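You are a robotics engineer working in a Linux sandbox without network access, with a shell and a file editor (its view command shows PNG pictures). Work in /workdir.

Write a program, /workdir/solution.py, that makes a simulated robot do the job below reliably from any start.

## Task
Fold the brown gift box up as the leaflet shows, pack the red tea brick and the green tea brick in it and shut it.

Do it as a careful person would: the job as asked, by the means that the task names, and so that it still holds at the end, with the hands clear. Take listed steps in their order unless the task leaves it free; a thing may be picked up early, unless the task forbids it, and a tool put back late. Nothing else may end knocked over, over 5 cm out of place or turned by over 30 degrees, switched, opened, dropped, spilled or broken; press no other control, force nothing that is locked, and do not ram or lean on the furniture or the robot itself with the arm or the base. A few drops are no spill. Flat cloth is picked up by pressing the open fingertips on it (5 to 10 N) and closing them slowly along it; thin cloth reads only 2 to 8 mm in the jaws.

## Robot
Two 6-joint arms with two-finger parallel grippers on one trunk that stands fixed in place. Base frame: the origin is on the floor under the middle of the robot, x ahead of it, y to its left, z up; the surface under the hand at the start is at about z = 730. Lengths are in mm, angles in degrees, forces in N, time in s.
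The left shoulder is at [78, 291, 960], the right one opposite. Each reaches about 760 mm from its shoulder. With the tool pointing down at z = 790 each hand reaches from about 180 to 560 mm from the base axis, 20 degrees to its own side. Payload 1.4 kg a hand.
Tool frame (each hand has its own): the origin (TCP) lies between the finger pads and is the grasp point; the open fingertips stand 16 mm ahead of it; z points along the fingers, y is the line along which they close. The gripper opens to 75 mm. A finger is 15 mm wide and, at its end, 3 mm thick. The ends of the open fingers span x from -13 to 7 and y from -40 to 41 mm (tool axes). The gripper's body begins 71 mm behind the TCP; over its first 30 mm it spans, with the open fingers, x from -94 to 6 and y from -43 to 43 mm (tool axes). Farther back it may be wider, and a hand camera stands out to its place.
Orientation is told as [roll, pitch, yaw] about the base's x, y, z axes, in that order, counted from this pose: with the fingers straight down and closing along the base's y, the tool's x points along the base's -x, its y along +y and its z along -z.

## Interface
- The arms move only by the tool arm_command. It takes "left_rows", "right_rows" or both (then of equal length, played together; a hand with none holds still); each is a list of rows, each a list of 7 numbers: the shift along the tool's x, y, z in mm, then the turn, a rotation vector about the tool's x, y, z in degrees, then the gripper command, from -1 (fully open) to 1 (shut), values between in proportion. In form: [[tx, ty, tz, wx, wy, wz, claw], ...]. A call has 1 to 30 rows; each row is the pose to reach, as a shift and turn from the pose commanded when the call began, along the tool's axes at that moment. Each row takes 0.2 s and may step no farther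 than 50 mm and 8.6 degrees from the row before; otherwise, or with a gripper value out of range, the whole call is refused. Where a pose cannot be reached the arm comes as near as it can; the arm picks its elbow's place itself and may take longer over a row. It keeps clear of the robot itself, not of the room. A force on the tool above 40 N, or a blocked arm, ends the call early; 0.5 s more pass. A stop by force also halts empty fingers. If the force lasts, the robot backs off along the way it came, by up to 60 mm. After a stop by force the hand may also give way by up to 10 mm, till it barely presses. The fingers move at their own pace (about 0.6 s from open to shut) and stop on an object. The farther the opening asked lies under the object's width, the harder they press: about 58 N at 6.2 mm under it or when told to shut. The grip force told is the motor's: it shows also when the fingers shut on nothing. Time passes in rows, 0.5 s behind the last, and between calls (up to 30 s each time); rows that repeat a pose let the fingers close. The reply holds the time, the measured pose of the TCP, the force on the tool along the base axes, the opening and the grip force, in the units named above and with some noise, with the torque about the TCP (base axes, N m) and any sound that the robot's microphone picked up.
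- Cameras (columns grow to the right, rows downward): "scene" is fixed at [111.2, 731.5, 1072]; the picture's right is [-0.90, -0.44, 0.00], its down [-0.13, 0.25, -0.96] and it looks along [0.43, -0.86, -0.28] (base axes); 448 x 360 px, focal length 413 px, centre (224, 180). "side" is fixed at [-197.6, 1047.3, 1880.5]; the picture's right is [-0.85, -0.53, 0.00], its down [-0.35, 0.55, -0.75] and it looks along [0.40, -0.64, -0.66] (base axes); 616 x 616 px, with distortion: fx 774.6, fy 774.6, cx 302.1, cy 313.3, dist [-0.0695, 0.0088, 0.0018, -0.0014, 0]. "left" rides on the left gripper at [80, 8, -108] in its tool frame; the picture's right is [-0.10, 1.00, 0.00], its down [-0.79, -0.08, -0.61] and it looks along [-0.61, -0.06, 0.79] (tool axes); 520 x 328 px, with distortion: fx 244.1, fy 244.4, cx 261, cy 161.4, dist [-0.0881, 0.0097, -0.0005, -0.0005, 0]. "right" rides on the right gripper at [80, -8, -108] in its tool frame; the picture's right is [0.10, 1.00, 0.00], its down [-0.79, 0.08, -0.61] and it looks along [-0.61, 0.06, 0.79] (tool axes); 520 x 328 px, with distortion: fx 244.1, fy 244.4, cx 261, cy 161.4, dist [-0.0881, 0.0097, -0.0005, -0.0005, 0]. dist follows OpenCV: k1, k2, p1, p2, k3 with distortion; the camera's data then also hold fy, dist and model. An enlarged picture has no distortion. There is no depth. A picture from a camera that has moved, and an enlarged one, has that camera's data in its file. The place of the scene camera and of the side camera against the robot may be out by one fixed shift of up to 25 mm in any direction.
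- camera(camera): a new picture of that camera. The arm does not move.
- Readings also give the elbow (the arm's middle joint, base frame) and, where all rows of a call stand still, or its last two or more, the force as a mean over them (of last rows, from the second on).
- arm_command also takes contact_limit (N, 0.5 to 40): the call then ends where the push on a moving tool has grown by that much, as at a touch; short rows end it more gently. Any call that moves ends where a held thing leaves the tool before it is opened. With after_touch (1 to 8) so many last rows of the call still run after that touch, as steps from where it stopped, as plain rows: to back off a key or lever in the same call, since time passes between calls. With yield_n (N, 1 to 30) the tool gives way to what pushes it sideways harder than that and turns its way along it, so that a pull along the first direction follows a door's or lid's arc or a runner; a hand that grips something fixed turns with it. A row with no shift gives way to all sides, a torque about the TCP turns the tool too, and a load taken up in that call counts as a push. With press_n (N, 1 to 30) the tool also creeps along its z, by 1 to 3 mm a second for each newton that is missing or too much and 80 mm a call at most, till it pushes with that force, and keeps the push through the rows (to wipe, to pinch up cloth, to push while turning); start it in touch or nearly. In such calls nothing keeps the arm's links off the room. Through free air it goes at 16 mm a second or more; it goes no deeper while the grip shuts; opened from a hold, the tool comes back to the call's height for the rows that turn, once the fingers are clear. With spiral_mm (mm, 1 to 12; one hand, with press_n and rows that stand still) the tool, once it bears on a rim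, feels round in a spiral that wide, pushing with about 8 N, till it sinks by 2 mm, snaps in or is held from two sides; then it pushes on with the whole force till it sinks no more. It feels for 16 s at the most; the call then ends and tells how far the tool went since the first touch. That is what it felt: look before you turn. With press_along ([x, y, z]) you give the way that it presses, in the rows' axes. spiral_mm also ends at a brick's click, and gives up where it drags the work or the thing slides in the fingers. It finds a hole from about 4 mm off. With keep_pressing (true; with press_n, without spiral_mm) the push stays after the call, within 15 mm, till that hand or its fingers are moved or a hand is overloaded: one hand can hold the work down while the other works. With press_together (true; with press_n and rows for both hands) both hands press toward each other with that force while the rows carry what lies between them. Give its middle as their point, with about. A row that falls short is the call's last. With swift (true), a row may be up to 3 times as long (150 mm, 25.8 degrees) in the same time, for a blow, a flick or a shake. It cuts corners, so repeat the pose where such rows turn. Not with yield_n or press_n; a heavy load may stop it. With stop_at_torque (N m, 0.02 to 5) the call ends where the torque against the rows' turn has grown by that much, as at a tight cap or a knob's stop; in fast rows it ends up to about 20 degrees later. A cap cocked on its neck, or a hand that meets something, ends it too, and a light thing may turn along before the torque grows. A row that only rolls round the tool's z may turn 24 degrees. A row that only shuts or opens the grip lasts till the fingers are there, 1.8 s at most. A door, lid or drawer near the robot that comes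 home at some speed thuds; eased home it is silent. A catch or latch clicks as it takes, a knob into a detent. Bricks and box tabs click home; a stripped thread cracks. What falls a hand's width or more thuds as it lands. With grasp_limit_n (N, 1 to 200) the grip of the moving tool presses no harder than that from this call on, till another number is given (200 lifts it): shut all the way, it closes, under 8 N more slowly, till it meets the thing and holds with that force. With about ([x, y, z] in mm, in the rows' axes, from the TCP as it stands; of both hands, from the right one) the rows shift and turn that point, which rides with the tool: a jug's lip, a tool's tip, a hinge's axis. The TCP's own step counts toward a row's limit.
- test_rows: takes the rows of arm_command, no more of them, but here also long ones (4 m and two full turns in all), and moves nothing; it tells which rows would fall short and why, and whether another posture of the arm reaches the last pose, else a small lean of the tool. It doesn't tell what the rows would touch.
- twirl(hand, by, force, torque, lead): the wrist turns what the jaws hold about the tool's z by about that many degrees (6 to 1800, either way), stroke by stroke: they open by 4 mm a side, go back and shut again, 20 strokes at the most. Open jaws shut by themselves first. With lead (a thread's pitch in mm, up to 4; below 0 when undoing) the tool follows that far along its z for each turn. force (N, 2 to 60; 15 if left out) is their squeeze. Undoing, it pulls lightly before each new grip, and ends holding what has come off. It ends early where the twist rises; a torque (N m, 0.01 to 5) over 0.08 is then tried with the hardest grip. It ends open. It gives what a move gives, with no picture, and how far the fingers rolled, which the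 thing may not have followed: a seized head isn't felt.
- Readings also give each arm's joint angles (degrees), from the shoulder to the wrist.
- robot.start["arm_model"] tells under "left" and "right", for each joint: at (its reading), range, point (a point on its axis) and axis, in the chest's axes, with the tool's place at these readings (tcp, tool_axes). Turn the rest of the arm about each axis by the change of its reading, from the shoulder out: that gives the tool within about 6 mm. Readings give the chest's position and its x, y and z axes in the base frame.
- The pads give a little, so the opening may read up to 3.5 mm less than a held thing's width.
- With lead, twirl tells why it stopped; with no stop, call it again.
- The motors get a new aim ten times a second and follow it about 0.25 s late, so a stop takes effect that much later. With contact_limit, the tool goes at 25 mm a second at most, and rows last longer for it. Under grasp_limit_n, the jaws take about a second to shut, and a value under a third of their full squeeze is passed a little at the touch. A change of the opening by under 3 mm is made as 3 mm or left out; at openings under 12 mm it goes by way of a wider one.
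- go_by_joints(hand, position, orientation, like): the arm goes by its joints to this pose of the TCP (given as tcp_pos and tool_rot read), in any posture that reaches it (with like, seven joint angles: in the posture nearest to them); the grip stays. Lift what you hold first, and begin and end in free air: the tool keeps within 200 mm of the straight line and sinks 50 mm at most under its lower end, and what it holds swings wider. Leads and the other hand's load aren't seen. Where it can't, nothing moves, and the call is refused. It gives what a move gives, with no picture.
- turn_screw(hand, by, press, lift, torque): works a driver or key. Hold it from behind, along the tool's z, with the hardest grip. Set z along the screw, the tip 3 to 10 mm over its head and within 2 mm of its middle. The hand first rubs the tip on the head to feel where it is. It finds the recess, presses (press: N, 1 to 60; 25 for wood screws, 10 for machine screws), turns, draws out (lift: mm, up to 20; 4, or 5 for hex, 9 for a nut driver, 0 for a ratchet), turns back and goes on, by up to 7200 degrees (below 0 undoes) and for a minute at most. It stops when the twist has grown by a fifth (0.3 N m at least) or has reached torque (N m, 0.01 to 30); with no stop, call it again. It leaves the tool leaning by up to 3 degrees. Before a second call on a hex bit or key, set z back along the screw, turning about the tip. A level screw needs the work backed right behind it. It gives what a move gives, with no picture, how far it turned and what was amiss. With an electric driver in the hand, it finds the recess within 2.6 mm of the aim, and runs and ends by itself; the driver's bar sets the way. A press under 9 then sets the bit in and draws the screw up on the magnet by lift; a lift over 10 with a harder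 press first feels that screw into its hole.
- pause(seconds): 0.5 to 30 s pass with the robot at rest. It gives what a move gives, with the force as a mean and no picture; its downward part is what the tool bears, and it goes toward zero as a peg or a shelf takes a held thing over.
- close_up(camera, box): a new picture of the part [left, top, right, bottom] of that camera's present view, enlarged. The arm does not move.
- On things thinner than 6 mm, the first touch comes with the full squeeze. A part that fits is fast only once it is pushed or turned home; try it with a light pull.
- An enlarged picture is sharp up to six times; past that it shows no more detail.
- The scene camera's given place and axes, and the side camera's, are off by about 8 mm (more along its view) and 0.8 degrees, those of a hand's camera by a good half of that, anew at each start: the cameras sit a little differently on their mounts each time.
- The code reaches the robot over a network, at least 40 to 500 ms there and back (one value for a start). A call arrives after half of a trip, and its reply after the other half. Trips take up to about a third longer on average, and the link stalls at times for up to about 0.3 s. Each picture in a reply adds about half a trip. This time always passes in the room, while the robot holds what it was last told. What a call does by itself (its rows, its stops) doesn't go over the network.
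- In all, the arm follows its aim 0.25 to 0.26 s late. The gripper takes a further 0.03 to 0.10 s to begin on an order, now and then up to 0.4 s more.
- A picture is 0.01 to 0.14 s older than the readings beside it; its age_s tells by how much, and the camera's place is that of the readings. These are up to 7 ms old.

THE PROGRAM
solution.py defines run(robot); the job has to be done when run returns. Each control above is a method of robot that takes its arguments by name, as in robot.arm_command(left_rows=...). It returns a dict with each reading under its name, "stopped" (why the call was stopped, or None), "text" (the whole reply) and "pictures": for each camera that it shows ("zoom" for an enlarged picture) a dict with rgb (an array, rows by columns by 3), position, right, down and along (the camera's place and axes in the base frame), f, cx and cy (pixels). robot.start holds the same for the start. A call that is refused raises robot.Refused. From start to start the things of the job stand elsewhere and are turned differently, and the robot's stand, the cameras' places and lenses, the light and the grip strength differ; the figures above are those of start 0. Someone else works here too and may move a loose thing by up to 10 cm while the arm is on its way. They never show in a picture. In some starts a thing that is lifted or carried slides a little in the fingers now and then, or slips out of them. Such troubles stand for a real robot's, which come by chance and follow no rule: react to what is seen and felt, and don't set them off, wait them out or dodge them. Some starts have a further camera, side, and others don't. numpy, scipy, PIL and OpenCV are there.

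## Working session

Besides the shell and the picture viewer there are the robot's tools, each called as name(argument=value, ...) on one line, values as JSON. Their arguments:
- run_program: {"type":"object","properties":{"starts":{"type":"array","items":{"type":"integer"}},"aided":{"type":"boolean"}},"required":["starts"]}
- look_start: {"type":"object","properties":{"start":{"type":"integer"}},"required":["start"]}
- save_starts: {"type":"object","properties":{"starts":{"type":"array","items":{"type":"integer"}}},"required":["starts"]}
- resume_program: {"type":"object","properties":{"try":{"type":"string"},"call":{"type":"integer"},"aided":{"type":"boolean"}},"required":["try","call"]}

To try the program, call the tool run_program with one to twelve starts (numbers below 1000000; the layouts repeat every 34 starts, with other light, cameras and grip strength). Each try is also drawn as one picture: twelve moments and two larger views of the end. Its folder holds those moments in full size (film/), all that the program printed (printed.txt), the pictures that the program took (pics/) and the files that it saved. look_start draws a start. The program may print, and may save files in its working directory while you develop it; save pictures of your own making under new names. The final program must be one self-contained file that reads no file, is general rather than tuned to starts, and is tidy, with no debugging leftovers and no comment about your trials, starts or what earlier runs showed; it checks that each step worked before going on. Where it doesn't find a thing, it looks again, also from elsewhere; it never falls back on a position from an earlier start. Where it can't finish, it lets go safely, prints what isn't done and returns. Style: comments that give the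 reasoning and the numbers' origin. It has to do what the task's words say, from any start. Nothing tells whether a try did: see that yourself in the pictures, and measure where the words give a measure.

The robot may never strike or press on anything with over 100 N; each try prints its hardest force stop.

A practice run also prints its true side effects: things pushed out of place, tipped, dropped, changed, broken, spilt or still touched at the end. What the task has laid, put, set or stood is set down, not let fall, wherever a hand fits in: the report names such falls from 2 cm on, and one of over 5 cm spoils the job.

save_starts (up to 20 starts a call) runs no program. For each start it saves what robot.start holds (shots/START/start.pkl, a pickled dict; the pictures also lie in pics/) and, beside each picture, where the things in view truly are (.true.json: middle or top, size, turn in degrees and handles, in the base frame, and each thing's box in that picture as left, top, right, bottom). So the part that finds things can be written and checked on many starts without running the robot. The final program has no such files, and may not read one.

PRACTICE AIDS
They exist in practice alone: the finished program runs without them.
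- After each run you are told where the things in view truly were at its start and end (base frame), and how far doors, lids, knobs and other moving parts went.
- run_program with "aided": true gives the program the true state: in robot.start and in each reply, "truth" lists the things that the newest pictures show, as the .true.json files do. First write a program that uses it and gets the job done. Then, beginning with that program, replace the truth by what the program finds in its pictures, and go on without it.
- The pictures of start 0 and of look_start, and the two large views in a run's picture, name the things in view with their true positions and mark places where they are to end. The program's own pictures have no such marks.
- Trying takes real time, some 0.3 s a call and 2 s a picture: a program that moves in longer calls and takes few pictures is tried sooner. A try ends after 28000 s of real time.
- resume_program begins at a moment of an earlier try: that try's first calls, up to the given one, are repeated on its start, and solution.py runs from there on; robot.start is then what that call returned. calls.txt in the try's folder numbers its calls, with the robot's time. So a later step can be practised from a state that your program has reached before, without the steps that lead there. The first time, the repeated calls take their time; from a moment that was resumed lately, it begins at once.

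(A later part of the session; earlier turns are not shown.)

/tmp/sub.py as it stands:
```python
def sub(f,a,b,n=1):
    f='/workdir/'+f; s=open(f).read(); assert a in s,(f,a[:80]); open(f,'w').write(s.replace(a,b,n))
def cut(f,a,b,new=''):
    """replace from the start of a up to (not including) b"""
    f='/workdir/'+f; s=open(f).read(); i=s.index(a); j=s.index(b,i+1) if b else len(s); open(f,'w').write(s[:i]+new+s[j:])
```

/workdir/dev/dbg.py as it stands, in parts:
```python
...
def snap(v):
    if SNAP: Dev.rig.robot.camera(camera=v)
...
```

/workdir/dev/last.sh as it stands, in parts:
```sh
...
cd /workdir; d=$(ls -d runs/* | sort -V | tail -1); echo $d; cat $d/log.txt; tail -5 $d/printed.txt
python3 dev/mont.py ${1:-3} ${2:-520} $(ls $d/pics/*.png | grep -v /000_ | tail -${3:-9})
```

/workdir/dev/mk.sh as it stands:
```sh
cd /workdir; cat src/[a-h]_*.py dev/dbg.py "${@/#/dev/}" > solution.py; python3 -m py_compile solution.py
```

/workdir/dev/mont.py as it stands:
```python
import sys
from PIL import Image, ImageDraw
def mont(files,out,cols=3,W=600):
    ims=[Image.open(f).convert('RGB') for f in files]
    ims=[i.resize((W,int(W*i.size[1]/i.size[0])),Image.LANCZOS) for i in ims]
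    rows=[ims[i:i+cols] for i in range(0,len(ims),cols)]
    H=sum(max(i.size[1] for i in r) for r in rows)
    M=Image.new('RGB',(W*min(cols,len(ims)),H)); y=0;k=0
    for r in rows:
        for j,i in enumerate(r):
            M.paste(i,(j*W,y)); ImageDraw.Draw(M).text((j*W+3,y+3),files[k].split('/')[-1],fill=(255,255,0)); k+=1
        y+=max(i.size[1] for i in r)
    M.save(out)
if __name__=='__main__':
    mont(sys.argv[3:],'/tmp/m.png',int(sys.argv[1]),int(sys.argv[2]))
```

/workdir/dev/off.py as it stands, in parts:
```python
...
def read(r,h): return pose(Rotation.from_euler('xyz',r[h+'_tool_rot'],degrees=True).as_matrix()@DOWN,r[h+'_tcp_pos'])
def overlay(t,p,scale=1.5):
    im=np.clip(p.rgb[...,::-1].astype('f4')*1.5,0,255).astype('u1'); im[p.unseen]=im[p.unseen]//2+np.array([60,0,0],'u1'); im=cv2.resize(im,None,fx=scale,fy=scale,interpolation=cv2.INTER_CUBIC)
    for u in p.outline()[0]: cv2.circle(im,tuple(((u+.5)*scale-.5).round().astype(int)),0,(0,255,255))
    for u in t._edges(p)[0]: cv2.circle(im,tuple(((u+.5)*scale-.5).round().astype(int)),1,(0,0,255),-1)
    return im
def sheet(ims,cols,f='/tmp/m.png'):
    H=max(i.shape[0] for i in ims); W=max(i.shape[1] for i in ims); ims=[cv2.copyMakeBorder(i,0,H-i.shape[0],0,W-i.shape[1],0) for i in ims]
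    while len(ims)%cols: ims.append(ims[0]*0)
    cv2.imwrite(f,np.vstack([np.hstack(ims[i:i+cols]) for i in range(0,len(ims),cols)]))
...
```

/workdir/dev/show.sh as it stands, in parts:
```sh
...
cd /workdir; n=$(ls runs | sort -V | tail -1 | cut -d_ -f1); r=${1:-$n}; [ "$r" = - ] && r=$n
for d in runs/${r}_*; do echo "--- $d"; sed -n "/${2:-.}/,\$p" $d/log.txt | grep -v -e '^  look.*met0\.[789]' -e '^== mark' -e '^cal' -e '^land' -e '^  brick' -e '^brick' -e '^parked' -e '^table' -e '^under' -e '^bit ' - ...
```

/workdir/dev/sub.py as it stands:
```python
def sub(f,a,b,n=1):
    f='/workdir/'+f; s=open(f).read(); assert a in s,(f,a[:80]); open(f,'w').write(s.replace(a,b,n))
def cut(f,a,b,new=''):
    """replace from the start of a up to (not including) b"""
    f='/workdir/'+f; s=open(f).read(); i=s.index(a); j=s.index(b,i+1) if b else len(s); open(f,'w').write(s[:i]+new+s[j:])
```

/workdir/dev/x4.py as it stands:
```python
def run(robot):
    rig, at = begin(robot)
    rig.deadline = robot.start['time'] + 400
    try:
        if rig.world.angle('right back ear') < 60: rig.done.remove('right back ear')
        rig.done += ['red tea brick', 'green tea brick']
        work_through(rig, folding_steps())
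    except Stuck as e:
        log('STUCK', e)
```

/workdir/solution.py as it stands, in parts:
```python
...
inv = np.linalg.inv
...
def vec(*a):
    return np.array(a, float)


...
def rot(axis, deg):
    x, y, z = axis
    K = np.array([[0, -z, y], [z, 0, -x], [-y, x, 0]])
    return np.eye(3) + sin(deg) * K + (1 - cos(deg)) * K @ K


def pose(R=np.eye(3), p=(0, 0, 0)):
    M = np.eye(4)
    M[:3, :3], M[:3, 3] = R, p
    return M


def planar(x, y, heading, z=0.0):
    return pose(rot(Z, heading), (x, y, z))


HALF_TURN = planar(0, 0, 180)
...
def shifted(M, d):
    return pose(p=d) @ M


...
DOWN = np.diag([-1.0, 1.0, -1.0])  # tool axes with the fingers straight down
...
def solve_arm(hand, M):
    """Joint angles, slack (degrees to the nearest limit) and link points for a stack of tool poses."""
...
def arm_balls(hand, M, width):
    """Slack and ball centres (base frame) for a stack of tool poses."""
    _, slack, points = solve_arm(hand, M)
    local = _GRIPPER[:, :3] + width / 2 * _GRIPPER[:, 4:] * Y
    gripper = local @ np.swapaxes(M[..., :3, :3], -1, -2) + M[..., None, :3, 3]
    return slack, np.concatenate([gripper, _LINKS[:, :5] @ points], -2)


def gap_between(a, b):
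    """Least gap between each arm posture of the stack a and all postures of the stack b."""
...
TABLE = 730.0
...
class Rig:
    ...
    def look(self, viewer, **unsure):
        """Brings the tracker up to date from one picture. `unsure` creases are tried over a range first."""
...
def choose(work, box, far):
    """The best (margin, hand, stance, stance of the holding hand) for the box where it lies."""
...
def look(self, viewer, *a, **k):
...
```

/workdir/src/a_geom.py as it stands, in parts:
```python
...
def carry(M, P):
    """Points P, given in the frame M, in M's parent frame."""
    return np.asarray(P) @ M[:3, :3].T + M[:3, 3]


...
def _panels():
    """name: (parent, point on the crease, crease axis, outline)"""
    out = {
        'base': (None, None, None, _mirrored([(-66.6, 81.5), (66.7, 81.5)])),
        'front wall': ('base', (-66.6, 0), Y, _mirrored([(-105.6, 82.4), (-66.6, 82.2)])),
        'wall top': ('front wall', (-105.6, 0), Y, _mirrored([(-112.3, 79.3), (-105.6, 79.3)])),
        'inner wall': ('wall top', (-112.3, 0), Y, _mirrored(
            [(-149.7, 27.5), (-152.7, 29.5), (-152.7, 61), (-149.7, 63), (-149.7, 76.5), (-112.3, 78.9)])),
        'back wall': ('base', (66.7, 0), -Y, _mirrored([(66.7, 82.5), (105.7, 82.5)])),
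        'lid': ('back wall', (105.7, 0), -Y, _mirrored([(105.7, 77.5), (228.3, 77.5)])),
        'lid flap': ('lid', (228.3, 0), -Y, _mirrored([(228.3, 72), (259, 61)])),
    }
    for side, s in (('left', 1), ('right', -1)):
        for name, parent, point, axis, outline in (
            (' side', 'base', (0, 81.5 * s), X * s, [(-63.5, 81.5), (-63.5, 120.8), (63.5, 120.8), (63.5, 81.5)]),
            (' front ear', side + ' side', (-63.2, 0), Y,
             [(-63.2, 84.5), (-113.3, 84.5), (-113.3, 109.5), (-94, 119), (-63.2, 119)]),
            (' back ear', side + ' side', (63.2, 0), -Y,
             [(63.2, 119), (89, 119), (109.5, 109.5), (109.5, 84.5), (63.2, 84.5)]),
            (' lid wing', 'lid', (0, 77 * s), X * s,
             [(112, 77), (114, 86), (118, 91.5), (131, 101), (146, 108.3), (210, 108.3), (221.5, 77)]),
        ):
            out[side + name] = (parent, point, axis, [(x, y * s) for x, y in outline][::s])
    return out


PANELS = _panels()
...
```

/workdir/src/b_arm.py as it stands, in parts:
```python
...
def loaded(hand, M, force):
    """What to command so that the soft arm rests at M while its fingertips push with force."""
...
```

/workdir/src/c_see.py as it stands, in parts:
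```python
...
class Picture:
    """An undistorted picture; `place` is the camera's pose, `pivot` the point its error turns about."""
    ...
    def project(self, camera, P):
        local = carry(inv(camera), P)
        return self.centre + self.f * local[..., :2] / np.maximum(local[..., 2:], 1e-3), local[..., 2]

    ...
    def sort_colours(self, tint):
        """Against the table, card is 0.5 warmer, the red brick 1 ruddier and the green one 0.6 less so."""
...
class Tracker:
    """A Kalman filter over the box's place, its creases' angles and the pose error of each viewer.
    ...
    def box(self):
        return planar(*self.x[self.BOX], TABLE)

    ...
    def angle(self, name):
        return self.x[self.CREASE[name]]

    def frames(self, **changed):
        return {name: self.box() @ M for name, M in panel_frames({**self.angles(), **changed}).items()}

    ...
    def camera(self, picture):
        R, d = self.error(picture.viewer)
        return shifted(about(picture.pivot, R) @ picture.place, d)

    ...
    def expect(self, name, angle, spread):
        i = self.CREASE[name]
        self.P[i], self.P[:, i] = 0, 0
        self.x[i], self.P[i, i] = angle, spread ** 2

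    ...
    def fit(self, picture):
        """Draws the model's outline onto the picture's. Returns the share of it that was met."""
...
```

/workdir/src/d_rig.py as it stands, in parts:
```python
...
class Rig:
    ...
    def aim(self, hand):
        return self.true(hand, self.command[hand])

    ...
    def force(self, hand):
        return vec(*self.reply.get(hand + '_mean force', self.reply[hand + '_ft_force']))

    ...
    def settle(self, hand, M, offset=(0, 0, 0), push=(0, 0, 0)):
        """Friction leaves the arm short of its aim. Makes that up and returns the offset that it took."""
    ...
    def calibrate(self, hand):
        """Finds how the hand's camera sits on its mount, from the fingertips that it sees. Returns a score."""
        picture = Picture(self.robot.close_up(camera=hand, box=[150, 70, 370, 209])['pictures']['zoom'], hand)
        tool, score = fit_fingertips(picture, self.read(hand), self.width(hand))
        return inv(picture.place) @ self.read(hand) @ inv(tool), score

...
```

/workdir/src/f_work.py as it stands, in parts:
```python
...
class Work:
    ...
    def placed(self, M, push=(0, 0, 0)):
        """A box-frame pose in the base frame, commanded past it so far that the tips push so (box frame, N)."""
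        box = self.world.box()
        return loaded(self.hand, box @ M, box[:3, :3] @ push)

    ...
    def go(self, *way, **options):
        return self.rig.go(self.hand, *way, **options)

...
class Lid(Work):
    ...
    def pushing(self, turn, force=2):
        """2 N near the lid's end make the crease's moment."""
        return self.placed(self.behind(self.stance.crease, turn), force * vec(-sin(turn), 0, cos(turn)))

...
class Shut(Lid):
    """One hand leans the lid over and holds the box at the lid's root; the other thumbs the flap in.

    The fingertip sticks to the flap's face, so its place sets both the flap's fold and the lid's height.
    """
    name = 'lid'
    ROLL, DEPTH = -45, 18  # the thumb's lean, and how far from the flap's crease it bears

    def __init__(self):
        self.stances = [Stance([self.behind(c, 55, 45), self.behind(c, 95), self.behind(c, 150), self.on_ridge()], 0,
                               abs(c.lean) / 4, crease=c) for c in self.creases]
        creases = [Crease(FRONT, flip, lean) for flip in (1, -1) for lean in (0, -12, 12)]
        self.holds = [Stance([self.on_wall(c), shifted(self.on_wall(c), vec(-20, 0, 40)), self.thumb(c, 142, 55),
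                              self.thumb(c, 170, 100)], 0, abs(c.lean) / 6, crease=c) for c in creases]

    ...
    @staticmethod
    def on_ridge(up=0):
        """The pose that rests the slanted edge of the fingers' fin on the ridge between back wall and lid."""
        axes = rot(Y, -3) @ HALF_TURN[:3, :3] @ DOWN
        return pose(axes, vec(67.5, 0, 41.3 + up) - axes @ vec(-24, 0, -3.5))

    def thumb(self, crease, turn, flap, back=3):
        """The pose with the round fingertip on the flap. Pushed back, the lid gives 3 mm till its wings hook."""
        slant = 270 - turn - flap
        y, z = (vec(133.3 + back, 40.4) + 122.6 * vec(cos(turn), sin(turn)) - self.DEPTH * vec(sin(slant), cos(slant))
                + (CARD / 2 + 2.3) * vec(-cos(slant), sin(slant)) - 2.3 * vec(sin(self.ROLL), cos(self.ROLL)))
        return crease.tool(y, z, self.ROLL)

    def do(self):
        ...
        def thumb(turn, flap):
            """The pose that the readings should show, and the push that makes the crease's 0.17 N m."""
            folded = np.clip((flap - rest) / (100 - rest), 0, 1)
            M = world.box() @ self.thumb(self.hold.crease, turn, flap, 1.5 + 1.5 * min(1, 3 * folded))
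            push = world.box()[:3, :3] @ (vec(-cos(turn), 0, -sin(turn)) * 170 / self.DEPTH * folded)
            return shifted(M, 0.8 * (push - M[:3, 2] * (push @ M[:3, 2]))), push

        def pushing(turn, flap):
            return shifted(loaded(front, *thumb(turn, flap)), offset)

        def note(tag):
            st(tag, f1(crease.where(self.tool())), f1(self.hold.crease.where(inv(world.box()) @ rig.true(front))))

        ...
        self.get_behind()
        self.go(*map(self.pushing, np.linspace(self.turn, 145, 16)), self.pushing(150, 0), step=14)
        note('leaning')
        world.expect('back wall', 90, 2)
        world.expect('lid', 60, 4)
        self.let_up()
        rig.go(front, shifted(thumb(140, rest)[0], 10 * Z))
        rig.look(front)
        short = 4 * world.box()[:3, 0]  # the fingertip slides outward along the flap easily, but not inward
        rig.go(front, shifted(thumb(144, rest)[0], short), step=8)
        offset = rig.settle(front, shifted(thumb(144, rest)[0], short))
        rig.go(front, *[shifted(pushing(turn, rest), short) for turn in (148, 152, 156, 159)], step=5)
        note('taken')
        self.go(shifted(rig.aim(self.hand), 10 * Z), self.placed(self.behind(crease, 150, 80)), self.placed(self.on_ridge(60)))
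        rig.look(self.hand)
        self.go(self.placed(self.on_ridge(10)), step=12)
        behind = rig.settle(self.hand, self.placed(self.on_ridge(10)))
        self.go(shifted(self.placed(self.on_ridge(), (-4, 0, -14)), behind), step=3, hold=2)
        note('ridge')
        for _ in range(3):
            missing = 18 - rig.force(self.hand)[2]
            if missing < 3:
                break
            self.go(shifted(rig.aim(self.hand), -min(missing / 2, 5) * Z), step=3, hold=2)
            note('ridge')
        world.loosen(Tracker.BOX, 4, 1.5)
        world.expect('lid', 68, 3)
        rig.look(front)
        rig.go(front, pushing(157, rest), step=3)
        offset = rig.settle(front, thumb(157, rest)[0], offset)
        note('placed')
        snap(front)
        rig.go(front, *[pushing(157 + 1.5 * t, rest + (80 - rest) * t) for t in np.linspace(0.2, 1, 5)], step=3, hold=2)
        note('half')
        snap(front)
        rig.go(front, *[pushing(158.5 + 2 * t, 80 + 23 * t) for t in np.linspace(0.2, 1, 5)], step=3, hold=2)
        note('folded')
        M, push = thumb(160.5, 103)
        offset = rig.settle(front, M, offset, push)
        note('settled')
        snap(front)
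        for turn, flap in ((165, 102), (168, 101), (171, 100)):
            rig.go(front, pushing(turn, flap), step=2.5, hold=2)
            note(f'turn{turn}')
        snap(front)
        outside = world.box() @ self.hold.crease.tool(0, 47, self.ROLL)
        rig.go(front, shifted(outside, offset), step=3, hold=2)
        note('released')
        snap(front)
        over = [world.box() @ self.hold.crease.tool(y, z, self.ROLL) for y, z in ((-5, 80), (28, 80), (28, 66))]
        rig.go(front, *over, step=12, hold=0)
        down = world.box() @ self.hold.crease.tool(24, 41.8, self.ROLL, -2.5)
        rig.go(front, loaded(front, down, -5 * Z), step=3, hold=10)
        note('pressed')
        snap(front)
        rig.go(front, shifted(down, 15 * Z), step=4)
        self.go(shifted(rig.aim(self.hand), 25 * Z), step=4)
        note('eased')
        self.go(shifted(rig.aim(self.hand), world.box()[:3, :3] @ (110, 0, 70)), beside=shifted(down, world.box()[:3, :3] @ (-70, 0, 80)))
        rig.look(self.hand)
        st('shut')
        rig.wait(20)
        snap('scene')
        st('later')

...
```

View /tmp/m.png

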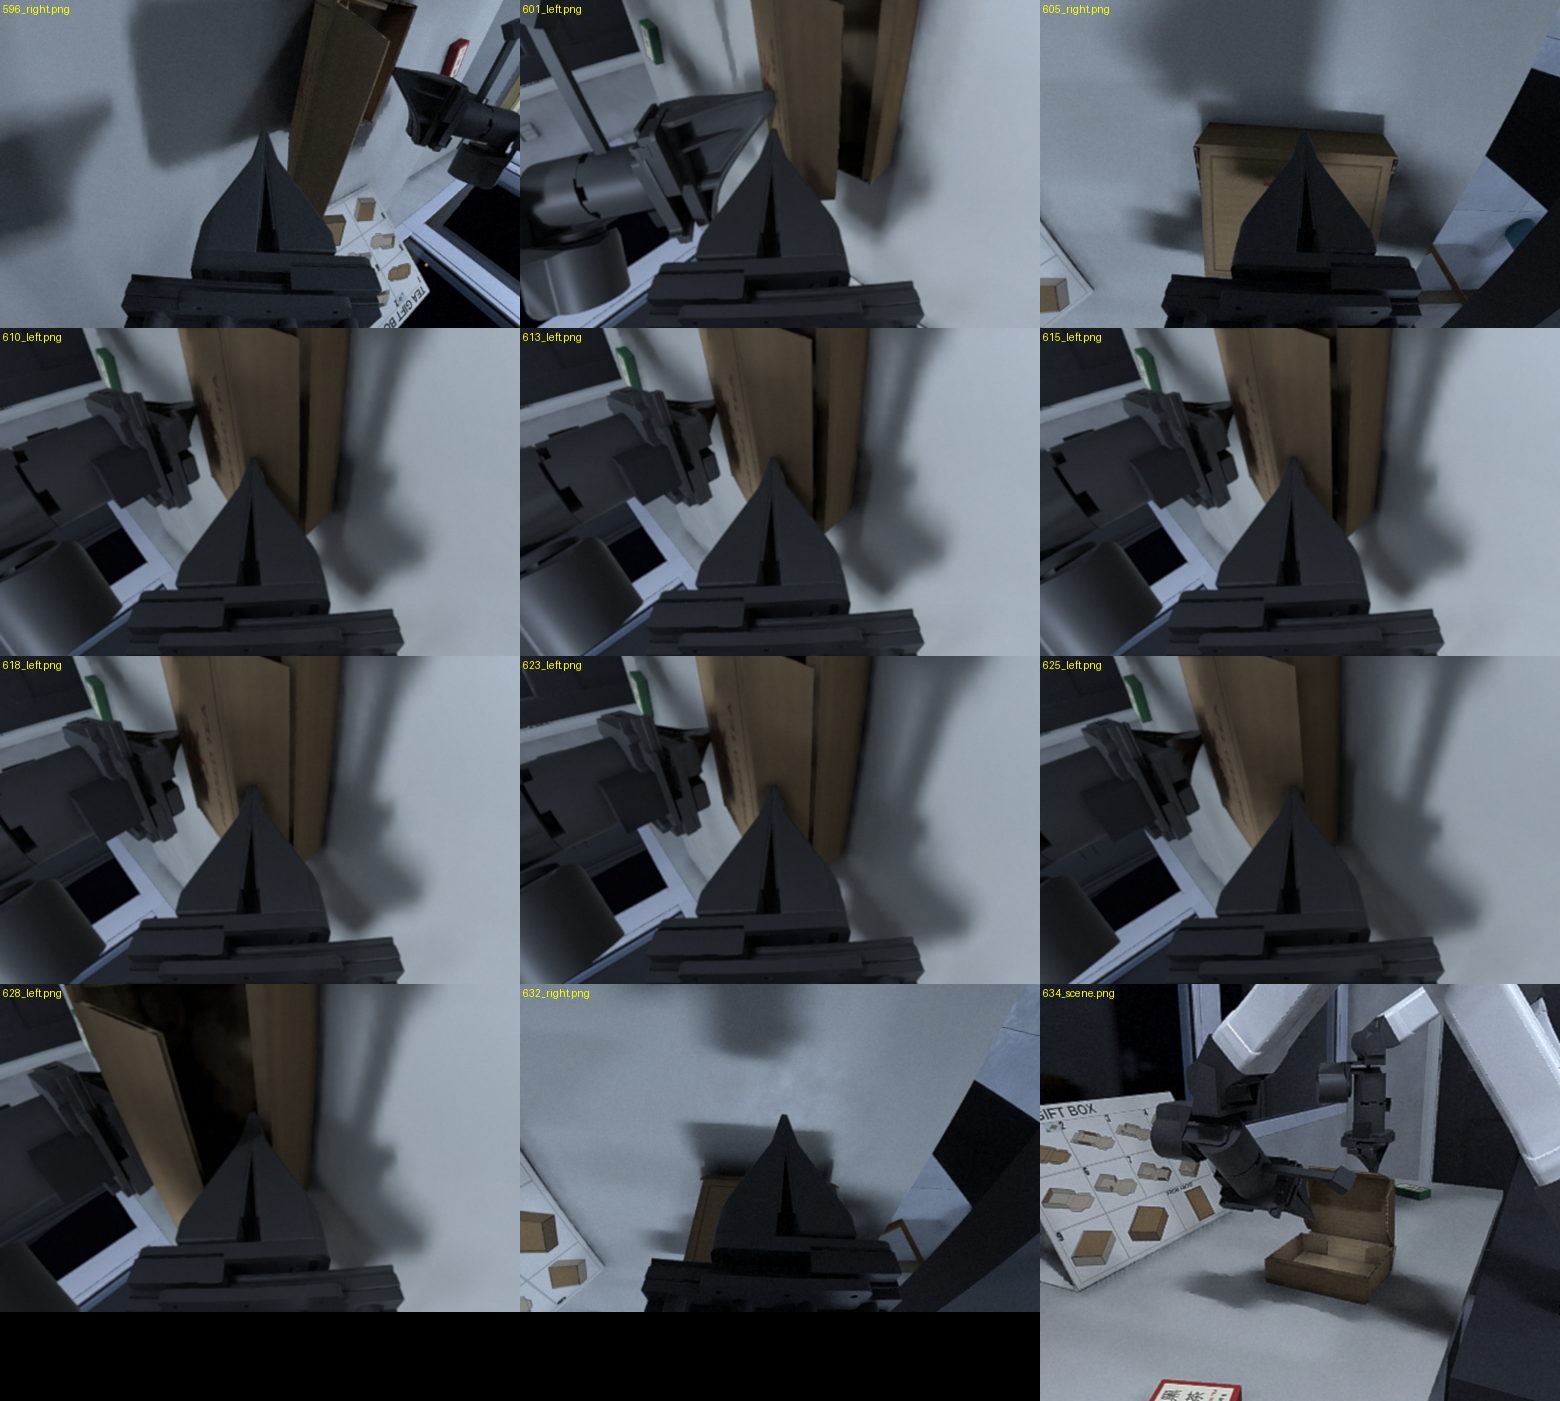

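```bash
cd /workdir; cat dev/off.py; ls runs/042_start0/*.pkl; grep -n camera runs/042_start0/calls.txt | tail -14 | cut -c1-80; python3 -c "
import json;print(json.load(open('runs/042_start0/pics/610_left.json')))"
```

```text
import pickle,json,glob,sys,time
exec(''.join(open(f'/workdir/src/{n}.py').read() for n in ('a_geom','b_arm','c_see')))
np.set_printoptions(precision=1,suppress=True,linewidth=200)
def read(r,h): return pose(Rotation.from_euler('xyz',r[h+'_tool_rot'],degrees=True).as_matrix()@DOWN,r[h+'_tcp_pos'])
def overlay(t,p,scale=1.5):
    im=np.clip(p.rgb[...,::-1].astype('f4')*1.5,0,255).astype('u1'); im[p.unseen]=im[p.unseen]//2+np.array([60,0,0],'u1'); im=cv2.resize(im,None,fx=scale,fy=scale,interpolation=cv2.INTER_CUBIC)
    for u in p.outline()[0]: cv2.circle(im,tuple(((u+.5)*scale-.5).round().astype(int)),0,(0,255,255))
    for u in t._edges(p)[0]: cv2.circle(im,tuple(((u+.5)*scale-.5).round().astype(int)),1,(0,0,255),-1)
    return im
def sheet(ims,cols,f='/tmp/m.png'):
    H=max(i.shape[0] for i in ims); W=max(i.shape[1] for i in ims); ims=[cv2.copyMakeBorder(i,0,H-i.shape[0],0,W-i.shape[1],0) for i in ims]
    while len(ims)%cols: ims.append(ims[0]*0)
    cv2.imwrite(f,np.vstack([np.hstack(ims[i:i+cols]) for i in range(0,len(ims),cols)]))
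def truth_of(n):
    out={}
    for f in glob.glob(f'/workdir/shots/{n}/pics/*.true.json'):
        for t in json.load(open(f))['things']: out[t['name'].replace('brown gift box','box').replace('box ','')]=t
    return out
runs/042_start0/marks.pkl
runs/042_start0/seen_0522.pkl
runs/042_start0/seen_0529.pkl
runs/042_start0/seen_0534.pkl
runs/042_start0/seen_0538.pkl
runs/042_start0/seen_0543.pkl
runs/042_start0/seen_0564.pkl
517:517 1293.7 s camera
522:522 1306.8 s camera
529:529 1319.9 s camera
534:534 1331.6 s camera
538:538 1342.0 s camera
543:543 1350.2 s camera
546:546 1353.6 s camera
548:548 1356.5 s camera
551:551 1360.7 s camera
555:555 1367.0 s camera
557:557 1370.6 s camera
560:560 1378.6 s camera
564:564 1386.2 s camera
566:566 1407.7 s camera
{'position': [323.3, 197.9, 881.0], 'right': [0.1568, 0.6775, -0.7185], 'down': [0.7757, 0.3659, 0.5143], 'along': [0.6113, -0.638, -0.4682], 'f': 244.1, 'cx': 261.0, 'cy': 161.4, 'fy': 244.4, 'dist': [-0.0881, 0.0097, -0.0005, -0.0005, 0], 'model': 'radial', 'age_s': 0.039}
```

```bash
cd /workdir; cat >> dev/off.py <<'E'
import os
def load(run, call):
    """tracker (as before the fit), picture and truth of a saved look"""
    d = glob.glob(f'/workdir/runs/{run}*')[0]; s = pickle.load(open(f'{d}/seen_{call:04d}.pkl', 'rb'))
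    cams = [int(l.split()[0]) for l in open(d + '/calls.txt') if l.split()[-1] == 'camera' or 'close_up' in l]
    files = sorted(glob.glob(d + '/pics/*.png'), key=lambda f: int(os.path.basename(f).split('_')[0]))
    f = files[len(files) - (len(cams) - cams.index(call))]
    assert s['viewer'] in os.path.basename(f), f
    data = json.load(open(f[:-3] + 'json')); data['rgb'] = cv2.imread(f)[..., ::-1].copy()
    p = Picture(data, s['viewer']); p.place, p.pivot = s['place'], s['pivot']
    p.hidden = np.unpackbits(s['hidden'])[:p.hidden.size].reshape(p.hidden.shape) > 0; p.sort_colours(s['tint'])
    t = Tracker(); t.x, t.P = s['x'].copy(), s['P'].copy()
    return t, p, s['truth']
def wire(t, p, im, scale):
    cam = t.camera(p)
    for n, M in t.frames().items():
        if n in ('lid', 'lid flap', 'wall top', 'front wall'):
            P = carry(M, [(x, y, 0) for x, y in PANELS[n][3]])
            for a, b in zip(P, np.roll(P, -1, 0)):
                uv, dep = p.project(cam, np.linspace(a, b, 40))
                for u in uv[dep > 10]: cv2.circle(im, tuple(((u + .5) * scale - .5).round().astype(int)), 0, (0, 255, 0))
    return im
E
python3 - <<'E'
exec(open('/workdir/dev/off.py').read())
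ims=[]
for c in (534,543):
    t,p,tr=load('042',c); print(t.x[:15], t.angle('back wall'), t.angle('lid'), t.angle('lid flap')); print(t.fit(p)); print(t.x[:15], t.angle('back wall'), t.angle('lid'), t.angle('lid flap'), [tr[k]['now'] for k in ('back wall','lid','lid flap')], tr['box']['centre'])
    print(np.sqrt(np.diag(t.P))[:15])
    ims.append(wire(t,p,overlay(t,p,3),3)[:, 400:1200])
sheet(ims,2)
E
```

```text
[402.3  41.  -89.2  -2.4  -4.6   2.4   1.1   2.8   3.1  -2.3  -5.4   1.5   0.2   0.9   0. ] 90.0 60.0 53.63691185905035
0.9130434782608695
[402.1  41.1 -89.1  -3.3  -1.6   3.2   1.6   3.1   3.   -2.   -5.4   1.7   0.2   0.9   0.1] 90.25914250159063 56.88344207687328 53.61688106860196 [90.6, 57.2, 54.5] [402.0, 47.0, 731.0]
[9.  8.8 0.7 9.2 8.8 1.4 0.4 0.4 0.7 9.3 8.9 1.6 0.3 0.3 0.8]
[402.   41.1 -89.   -3.4  -1.7   2.9   1.6   3.1   3.1   0.3 -11.    0.   -1.1   0.4   0.2] 90.65276636805594 71.2 53.61791742891637
0.8231292517006803
[402.7  40.9 -88.4  -3.5  -1.4   4.1   1.4   3.2   3.    0.3 -11.    0.1  -1.1   0.5   0.2] 90.58864947709289 71.13405895082892 53.59507751002741 [90.6, 71.2, 54.5] [402.0, 46.0, 731.0]
[9.3 8.9 0.8 9.2 8.9 1.4 0.4 0.4 0.7 9.2 9.  1.3 1.2 1.1 0.9]
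```

View /tmp/m.png

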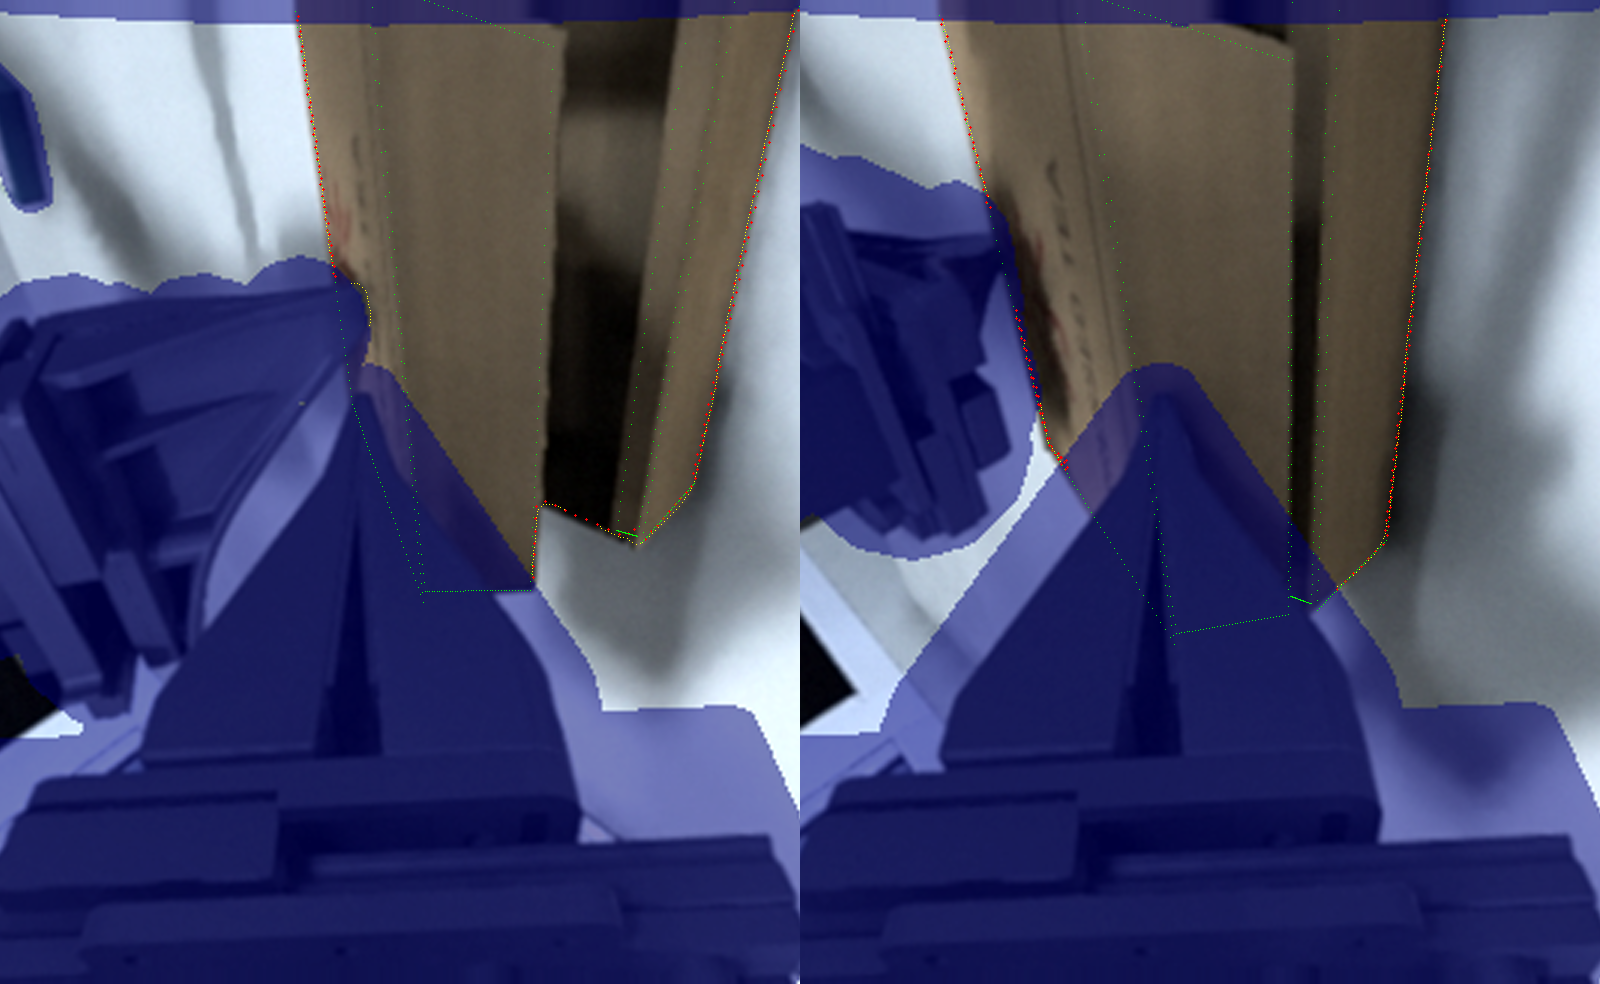

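```bash
cd /workdir; cat > /tmp/ed.py <<'E'
exec(open('/workdir/dev/sub.py').read())
F='src/f_work.py'
sub(F, "-45, 18  #", "-45, 20  #")
sub(F, "1.5 + 1.5 * min(1, 3 * folded)", "-0.8 + 3.3 * min(1, 2 * folded)")
cut(F, '''        short = 4 * world''', '''        note('taken')''', '''        rig.go(front, thumb(144, rest)[0], step=8)
        offset = rig.settle(front, thumb(144, rest)[0])
        rig.go(front, *[pushing(turn, rest) for turn in (148, 152, 156)], step=5)
''')
sub(F, "(-4, 0, -14)", "(-4, 0, -17)")
sub(F, "missing = 18 - rig.force(self.hand)[2]", "missing = 21 - rig.force(self.hand)[2]")
sub(F, "world.expect('lid', 68, 3)", "world.expect('lid', 66, 3)")
cut(F, '''        rig.go(front, pushing(157, rest), step=3)''', '''        note('placed')''', '')
sub(F, '''        note('placed')
        snap(front)
''', '''        note('placed')
''')
sub(F, '''for t in np.linspace(0.2, 1, 5)], step=3, hold=2)
        note('half')''', '''for t in np.linspace(0.2, 1, 5)], step=3, hold=2,
               beside=loaded(self.hand, rig.aim(self.hand), -2 * world.box()[:3, 0]))
        note('half')''')
E
python3 /tmp/ed.py; bash dev/mk.sh x4.py
```

```text
(no output)
```

resume_program(try="038_start0", call=518, aided=true)

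```text
start 0: the program ran to its end; ended at 1410 s after 48 calls; force stops 0; side effects: none; picture: runs/043_start0/film.png
truly, at the start (base frame, mm): brown gift box middle [387.0, 59.0, 731.0], turned -91.0 degrees; red tea brick middle [427.0, 240.0, 741.0], turned -72.0 degrees; brown gift box inside top [389.0, 59.0, 733.0], turned -91.0 degrees; green tea brick middle [433.0, -203.0, 741.0], turned 52.0 degrees; brown gift box right front ear middle [298.0, -41.0, 731.0], turned to -0.0 degrees (shut 90.0, open 0.0); brown gift box right side middle [385.0, -43.0, 731.0], turned to 0.0 degrees (shut 90.0, open 0.0); brown gift box front wall middle [301.0, 60.0, 731.0], turned to -0.0 degrees (shut 90.0, open 0.0); brown gift box wall top middle [278.0, 61.0, 731.0], turned to -0.0 degrees (shut 90.0, open 0.0); brown gift box right back ear middle [471.0, -44.0, 731.0], turned to 0.0 degrees (shut 90.0, open 0.0); brown gift box inner wall middle [255.0, 61.0, 731.0], turned to 0.0 degrees (shut 90.0, open 0.0); brown gift box left front ear middle [301.0, 161.0, 731.0], turned to -0.0 degrees (shut 90.0, open 0.0); brown gift box back wall middle [473.0, 57.0, 731.0], turned to -0.0 degrees (shut 90.0, open 0.0); brown gift box left side middle [389.0, 160.0, 731.0], turned to 0.0 degrees (shut 90.0, open 0.0); brown gift box right lid wing middle [555.0, -36.0, 731.0], turned to 0.0 degrees (shut 90.0, open 0.0); brown gift box lid middle [554.0, 55.0, 731.0], turned to 0.0 degrees (shut 90.0, open 0.0); brown gift box left back ear middle [474.0, 158.0, 731.0], turned to 0.0 degrees (shut 90.0, open 0.0)
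truly, at the end (base frame, mm): brown gift box middle [401.0, 86.0, 731.0], turned -179.0 degrees; red tea brick middle [400.0, 428.0, 741.0], turned -70.0 degrees; green tea brick middle [401.0, -427.0, 741.0], turned 69.0 degrees; brown gift box wall top middle [400.0, 149.0, 771.0], turned to 81.4 degrees (shut 90.0, open 0.0); brown gift box inner wall middle [400.0, 145.0, 752.0], turned to 97.4 degrees (shut 90.0, open 0.0); brown gift box front wall middle [400.0, 153.0, 751.0], turned to 89.3 degrees (shut 90.0, open 0.0); brown gift box lid middle [402.0, -2.0, 824.0], turned to 41.7 degrees (shut 90.0, open 0.0); brown gift box lid flap middle [402.0, 14.0, 893.0], turned to 54.9 degrees (shut 90.0, open 0.0); brown gift box left side middle [483.0, 87.0, 751.0], turned to 88.5 degrees (shut 90.0, open 0.0); brown gift box right side middle [319.0, 85.0, 751.0], turned to 89.0 degrees (shut 90.0, open 0.0); brown gift box left lid wing middle [478.0, 13.0, 825.0], turned to 95.2 degrees (shut 90.0, open 0.0); brown gift box right lid wing middle [326.0, 11.0, 825.0], turned to 95.5 degrees (shut 90.0, open 0.0); brown gift box back wall middle [402.0, 7.0, 747.0], turned to 51.2 degrees (shut 90.0, open 0.0); brown gift box left back ear middle [462.0, 22.0, 751.0], turned to 85.3 degrees (shut 90.0, open 0.0); brown gift box right back ear middle [342.0, 20.0, 751.0], turned to 86.8 degrees (shut 90.0, open 0.0); box leaflet middle [822.0, 96.0, 863.0], turned -88.0 degrees
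truly, parts that move: brown gift box right front ear turns from 90 (shut) to 0 (open) degrees: -0 at the start, -0 to 90 on the way, 89.5 at the end; brown gift box right side turns from 90 (shut) to 0 (open) degrees: 0 at the start, 0 to 89.1 on the way, 89 at the end; brown gift box front wall turns from 90 (shut) to 0 (open) degrees: -0 at the start, -0 to 90.6 on the way, 89.3 at the end; brown gift box wall top turns from 90 (shut) to 0 (open) degrees: -0 at the start, -0 to 81.4 on the way, 81.4 at the end; brown gift box right back ear turns from 90 (shut) to 0 (open) degrees: 0 at the start, 0 to 90.1 on the way, 86.8 at the end; brown gift box inner wall turns from 90 (shut) to 0 (open) degrees: 0 at the start, 0 to 97.7 on the way, 97.4 at the end; brown gift box left front ear turns from 90 (shut) to 0 (open) degrees: -0 at the start, -0 to -0 on the way, -0 at the end; brown gift box back wall turns from 90 (shut) to 0 (open) degrees: -0 at the start, -0 to 90.7 on the way, 51.2 at the end
```

```bash
cd /workdir; sed -n '/^leaning/,$p' runs/043_start0/log.txt | sed 's/ w0.0 g[0-9]*//g' | cut -c1-170; python3 dev/mont.py 3 520 $(ls runs/043_start0/pics/*.png | tail -9 | grep -v right | head -8)
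```

```text
leaning c531 t1328 l:F[-4 -0 13] r:F[3 -3 3] B[402 46]-90 RBE=90 BW=91 LID=58 [77.7 89.2] [4.0 36.6]
  look left c534 met0.85 box[402.1 41.1 -89.1] err[-2.7 -0.4 3.6 1.8 3.2 3.0]
taken c538 t1339 l:F[-1 -1 2] r:F[1 -1 1] B[402 46]-90 FW=89 LID=65 LBE=90 LF=55 [78.2 88.9] [4.7 85.3]
  look right c540 met0.88 box[402.0 41.1 -89.0] err[1.0 -11.0 0.3 -0.9 0.3 0.2]
ridge c544 t1352 l:F[-0 -0 1] r:F[-0 0 20] B[402 46]-90 [-21.9 22.0] [4.4 84.7]
  look left c545 met0.85 box[403.5 42.1 -88.5] err[-3.2 -0.2 4.8 1.5 3.3 3.1]
placed c545 t1352 l:F[-0 -0 1] r:F[-0 0 20] B[402 46]-90 [-22.9 22.0] [5.3 86.2]
half c546 t1356 l:F[-5 -2 2] r:F[5 -2 15] B[402 46]-90 RBE=89 BW=84 LID=75 LBE=89 LF=76 [-26.3 22.1] [13.6 73.1]
folded c548 t1359 l:F[-3 -1 1] r:F[5 -1 16] B[402 46]-90 LID=66 LF=81 [-26.6 22.3] [21.9 65.6]
settled c550 t1362 l:F[-0 -0 0] r:F[3 -1 16] B[402 46]-90 LF=57 [-26.2 22.2] [19.0 63.6]
turn165 c552 t1364 l:F[0 0 1] r:F[3 -1 17] B[402 47]-90 LF=55 [-25.9 22.2] [19.0 55.1]
turn168 c553 t1366 l:F[0 -0 1] r:F[3 -1 16] B[402 47]-90 [-25.6 22.1] [19.1 50.0]
turn171 c554 t1368 l:F[-0 -0 1] r:F[3 -1 16] B[402 48]-90 [-25.2 21.8] [19.4 43.6]
released c556 t1372 l:F[0 1 -1] r:F[3 -0 17] B[402 48]-90 LID=65 [-24.5 21.9] [-3.3 44.8]
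pressed c559 t1380 l:F[-0 -0 1] r:F[3 -0 16] B[402 50]-90 BW=82 LID=68 [-24.8 21.8] [22.3 38.5]
eased c562 t1385 l:F[-1 1 -2] r:F[1 0 -0] B[402 67]-89 BW=79 LID=61 [-11.1 31.8] [24.0 54.2]
  CHEAT box [404 42 -89]
  look right c564 met0.80 box[401.5 82.9 -89.3] err[0.7 -11.3 0.5 -0.4 0.2 0.2]
shut c564 t1388 l:F[-1 -0 -1] r:F[-2 2 0] B[401 86]-89 RBE=87 BW=51 LID=42 LBE=85
later c566 t1409 l:F[0 0 -1] r:F[-1 1 -0] B[401 86]-89
== mark lid call 566
```

View /tmp/m.png

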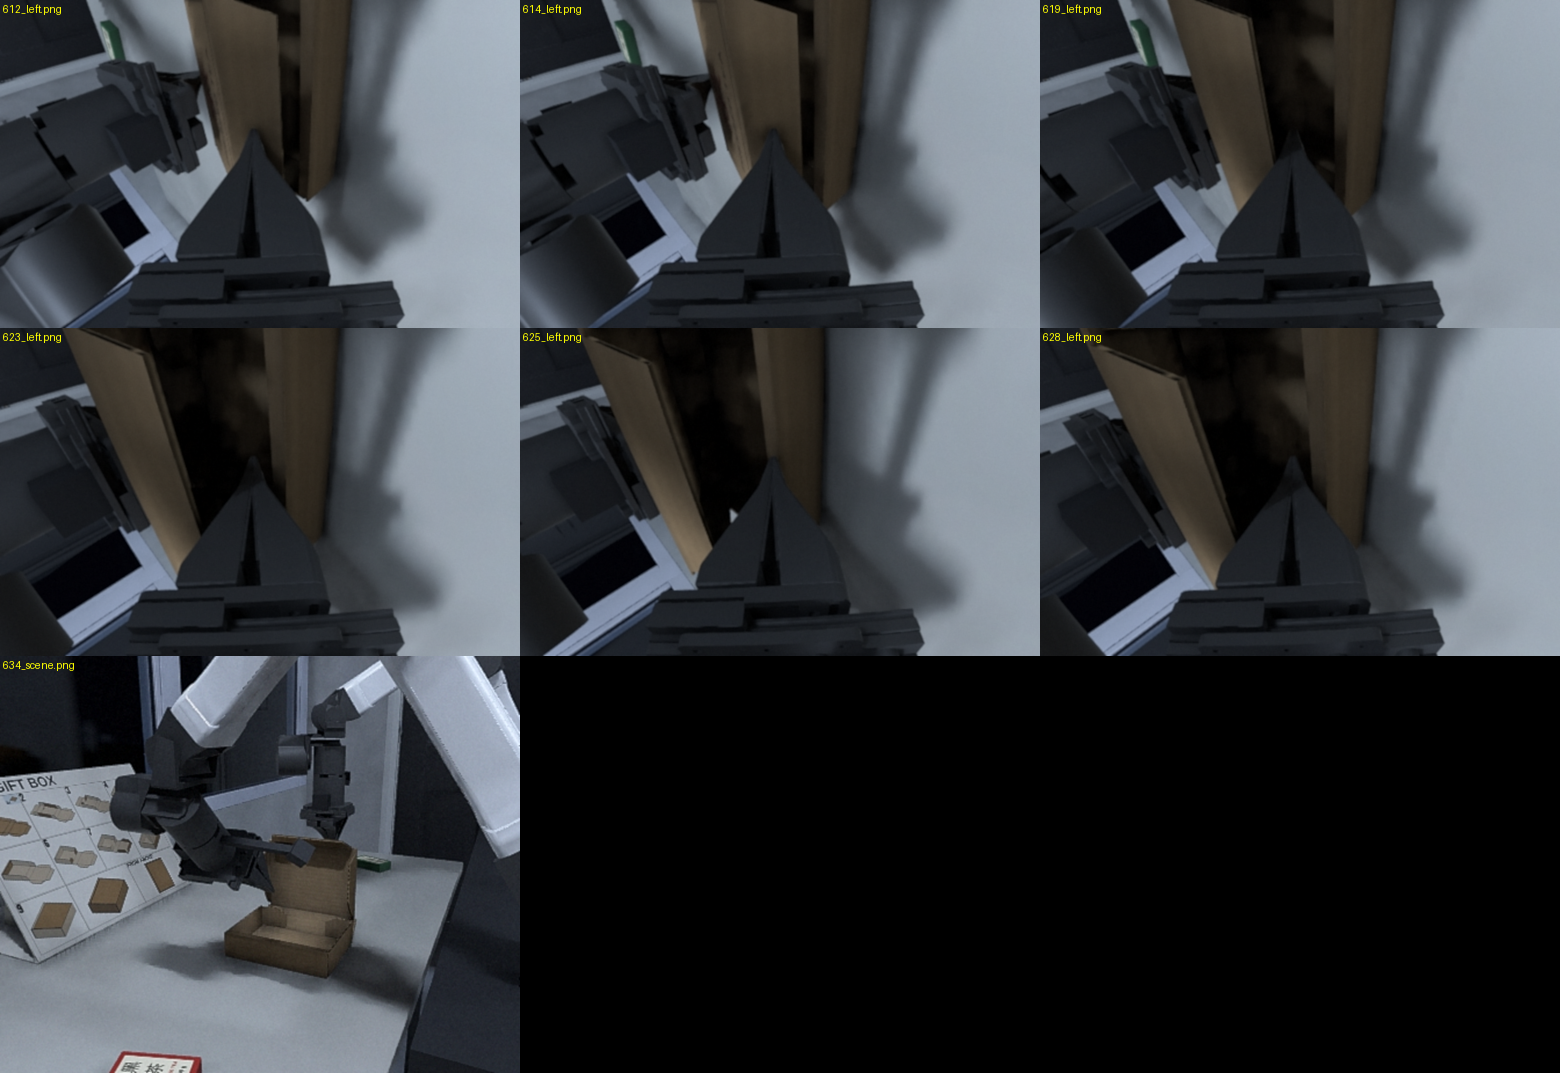

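```bash
cd /workdir
cat > /tmp/ed.py <<'E'
exec(open('/workdir/dev/sub.py').read())
F='src/f_work.py'
cut(F, '    def on_ridge(up=0):', '    def thumb(self', '''    def on_ridge(turn=150, up=0, back=0):
        """The pose that rests the slanted edge of the fingers' fin on the ridge between back wall and lid.

        The fin's far corner then stands 33 degrees above the ridge, less the lean, and keeps the lid at `turn`.
        """
        axes = rot(Y, 147 - turn) @ HALF_TURN[:3, :3] @ DOWN
        return pose(axes, vec(67.5 + back, 0, 41.3 + up) - axes @ vec(-24, 0, -3.5))

''')
sub(F, "self.behind(c, 150), self.on_ridge()], 0,", "self.behind(c, 150), self.on_ridge(),\n                                self.on_ridge(168)], 0,")
sub(F, "on_ridge(60)", "on_ridge(up=60)")
s=open(F).read().replace("on_ridge(10)", "on_ridge(up=10)"); open(F,'w').write(s)
sub(F, "-45, 20  #", "-45, 19  #")
sub(F, "def thumb(self, crease, turn, flap, back=3):", "def thumb(self, crease, turn, flap, back=3):")
sub(F, "-0.8 + 3.3 * min(1, 2 * folded)", "-2.8 + 6.3 * min(1, 2 * folded)")
cut(F, '''        rig.go(front, *[pushing(157 + 1.5''', '''        outside = world''', '''        pinned = inv(self.placed(self.on_ridge())) @ rig.aim(self.hand)
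        behind = rig.aim(self.hand)[:3, 3] - self.placed(self.on_ridge(), (-4, 0, -20))[:3, 3]

        def roof(turn):
            return shifted(self.placed(self.on_ridge(turn - 1, back=3.5), (-5, 0, -21)), behind)

        for turn, flap in ((157, 68), (158, 80), (158.5, 86), (159, 92), (159.5, 97), (160, 102)):
            rig.go(front, pushing(turn, flap), step=2, hold=2, beside=roof(turn))
            note(f'flap{flap}')
        snap(front)
        for turn, flap in ((163, 101), (166, 100), (168, 100), (170, 100)):
            rig.go(front, pushing(turn, flap), step=2, hold=2, beside=roof(turn))
            note(f'turn{turn}')
        snap(front)
''')
sub(F, '''        pinned = inv(self.placed(self.on_ridge())) @ rig.aim(self.hand)
''', '')
sub(F, '''        self.go(shifted(rig.aim(self.hand), 25 * Z), step=4)''', '''        self.go(self.placed(self.on_ridge(150, 15)), step=4)''')
E
python3 /tmp/ed.py; bash dev/mk.sh x4.py;  python3 - <<'E'
import os; os.chdir('/tmp')
exec(open('/workdir/solution.py').read())
s=Shut()
r=choose(s, planar(402,48,-90,TABLE), 660); print(r[:2], r[2].crease.flip, r[2].crease.lean)
M=s.on_ridge(168); print(carry(M,[(0,0,16),(-51.5,0,-33),(-97,0,-52)]))
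E
```

```text
(np.float64(-8.581953520941191), 'right') 1 0
[[ 9.68941053e+01 -2.93915232e-15  3.16960125e+01]
 [ 3.12546838e+01  3.36777870e-15  5.89855040e+01]
 [-1.80322167e+01  8.93992163e-15  6.04177904e+01]]
```

```bash
cd /workdir; python3 - <<'E'
import os; os.chdir('/tmp')
exec(open('/workdir/solution.py').read())
np.set_printoptions(precision=0,suppress=True,linewidth=200)
s=Shut(); B=planar(402,48,-90,TABLE)
for t in (150,156,160,164,168):
    M=B@s.on_ridge(t); q,sl,_=solve_arm('right',M); b=arm_balls('right',M,0)[1]
    print(t,q,round(float(sl)),[round(float(gap_between(b,arm_balls('left',B@s.thumb(h.crease,t,80),0)[1]))) for h in s.holds])
for y in (48,0,-40,-80,-120):
  print(y,[round(choose(s, planar(x,y,h,TABLE), 660)[0]) for h in (-90,-75,-60,-105,-120) for x in (340,400,460)])
E
```

```text
150 [42. 54. 74. 53. 88. 48.] 35 [45, 46, 43, 45, 43, 46]
156 [44. 59. 67. 61. 83. 46.] 27 [43, 43, 42, 36, 35, 40]
160 [45. 62. 61. 66. 81. 45.] 21 [42, 36, 40, 30, 28, 33]
164 [45. 66. 54. 72. 78. 43.] 16 [38, 29, 39, 23, 21, 25]
168 [46. 71. 47. 78. 76. 42.] 10 [32, 22, 38, 16, 15, 17]
48 [-10, -9, -999, -5, -2, -999, -4, 2, -999, -13, -11, -999, -16, -15, -999]
0 [-9, -7, -5, -3, 0, -1, 4, 7, -999, -12, -11, -10, -15, -15, -999]
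-40 [-8, -6, -4, 1, 2, 1, 4, 7, -999, -11, -10, -9, -15, -14, -14]
-80 [-6, -4, -2, 6, 5, 3, 4, 7, -999, -11, -9, -8, -14, -12, -13]
-120 [-4, -1, 1, 10, 7, 4, 5, 7, -999, -9, -8, -6, -12, -13, -999]
```

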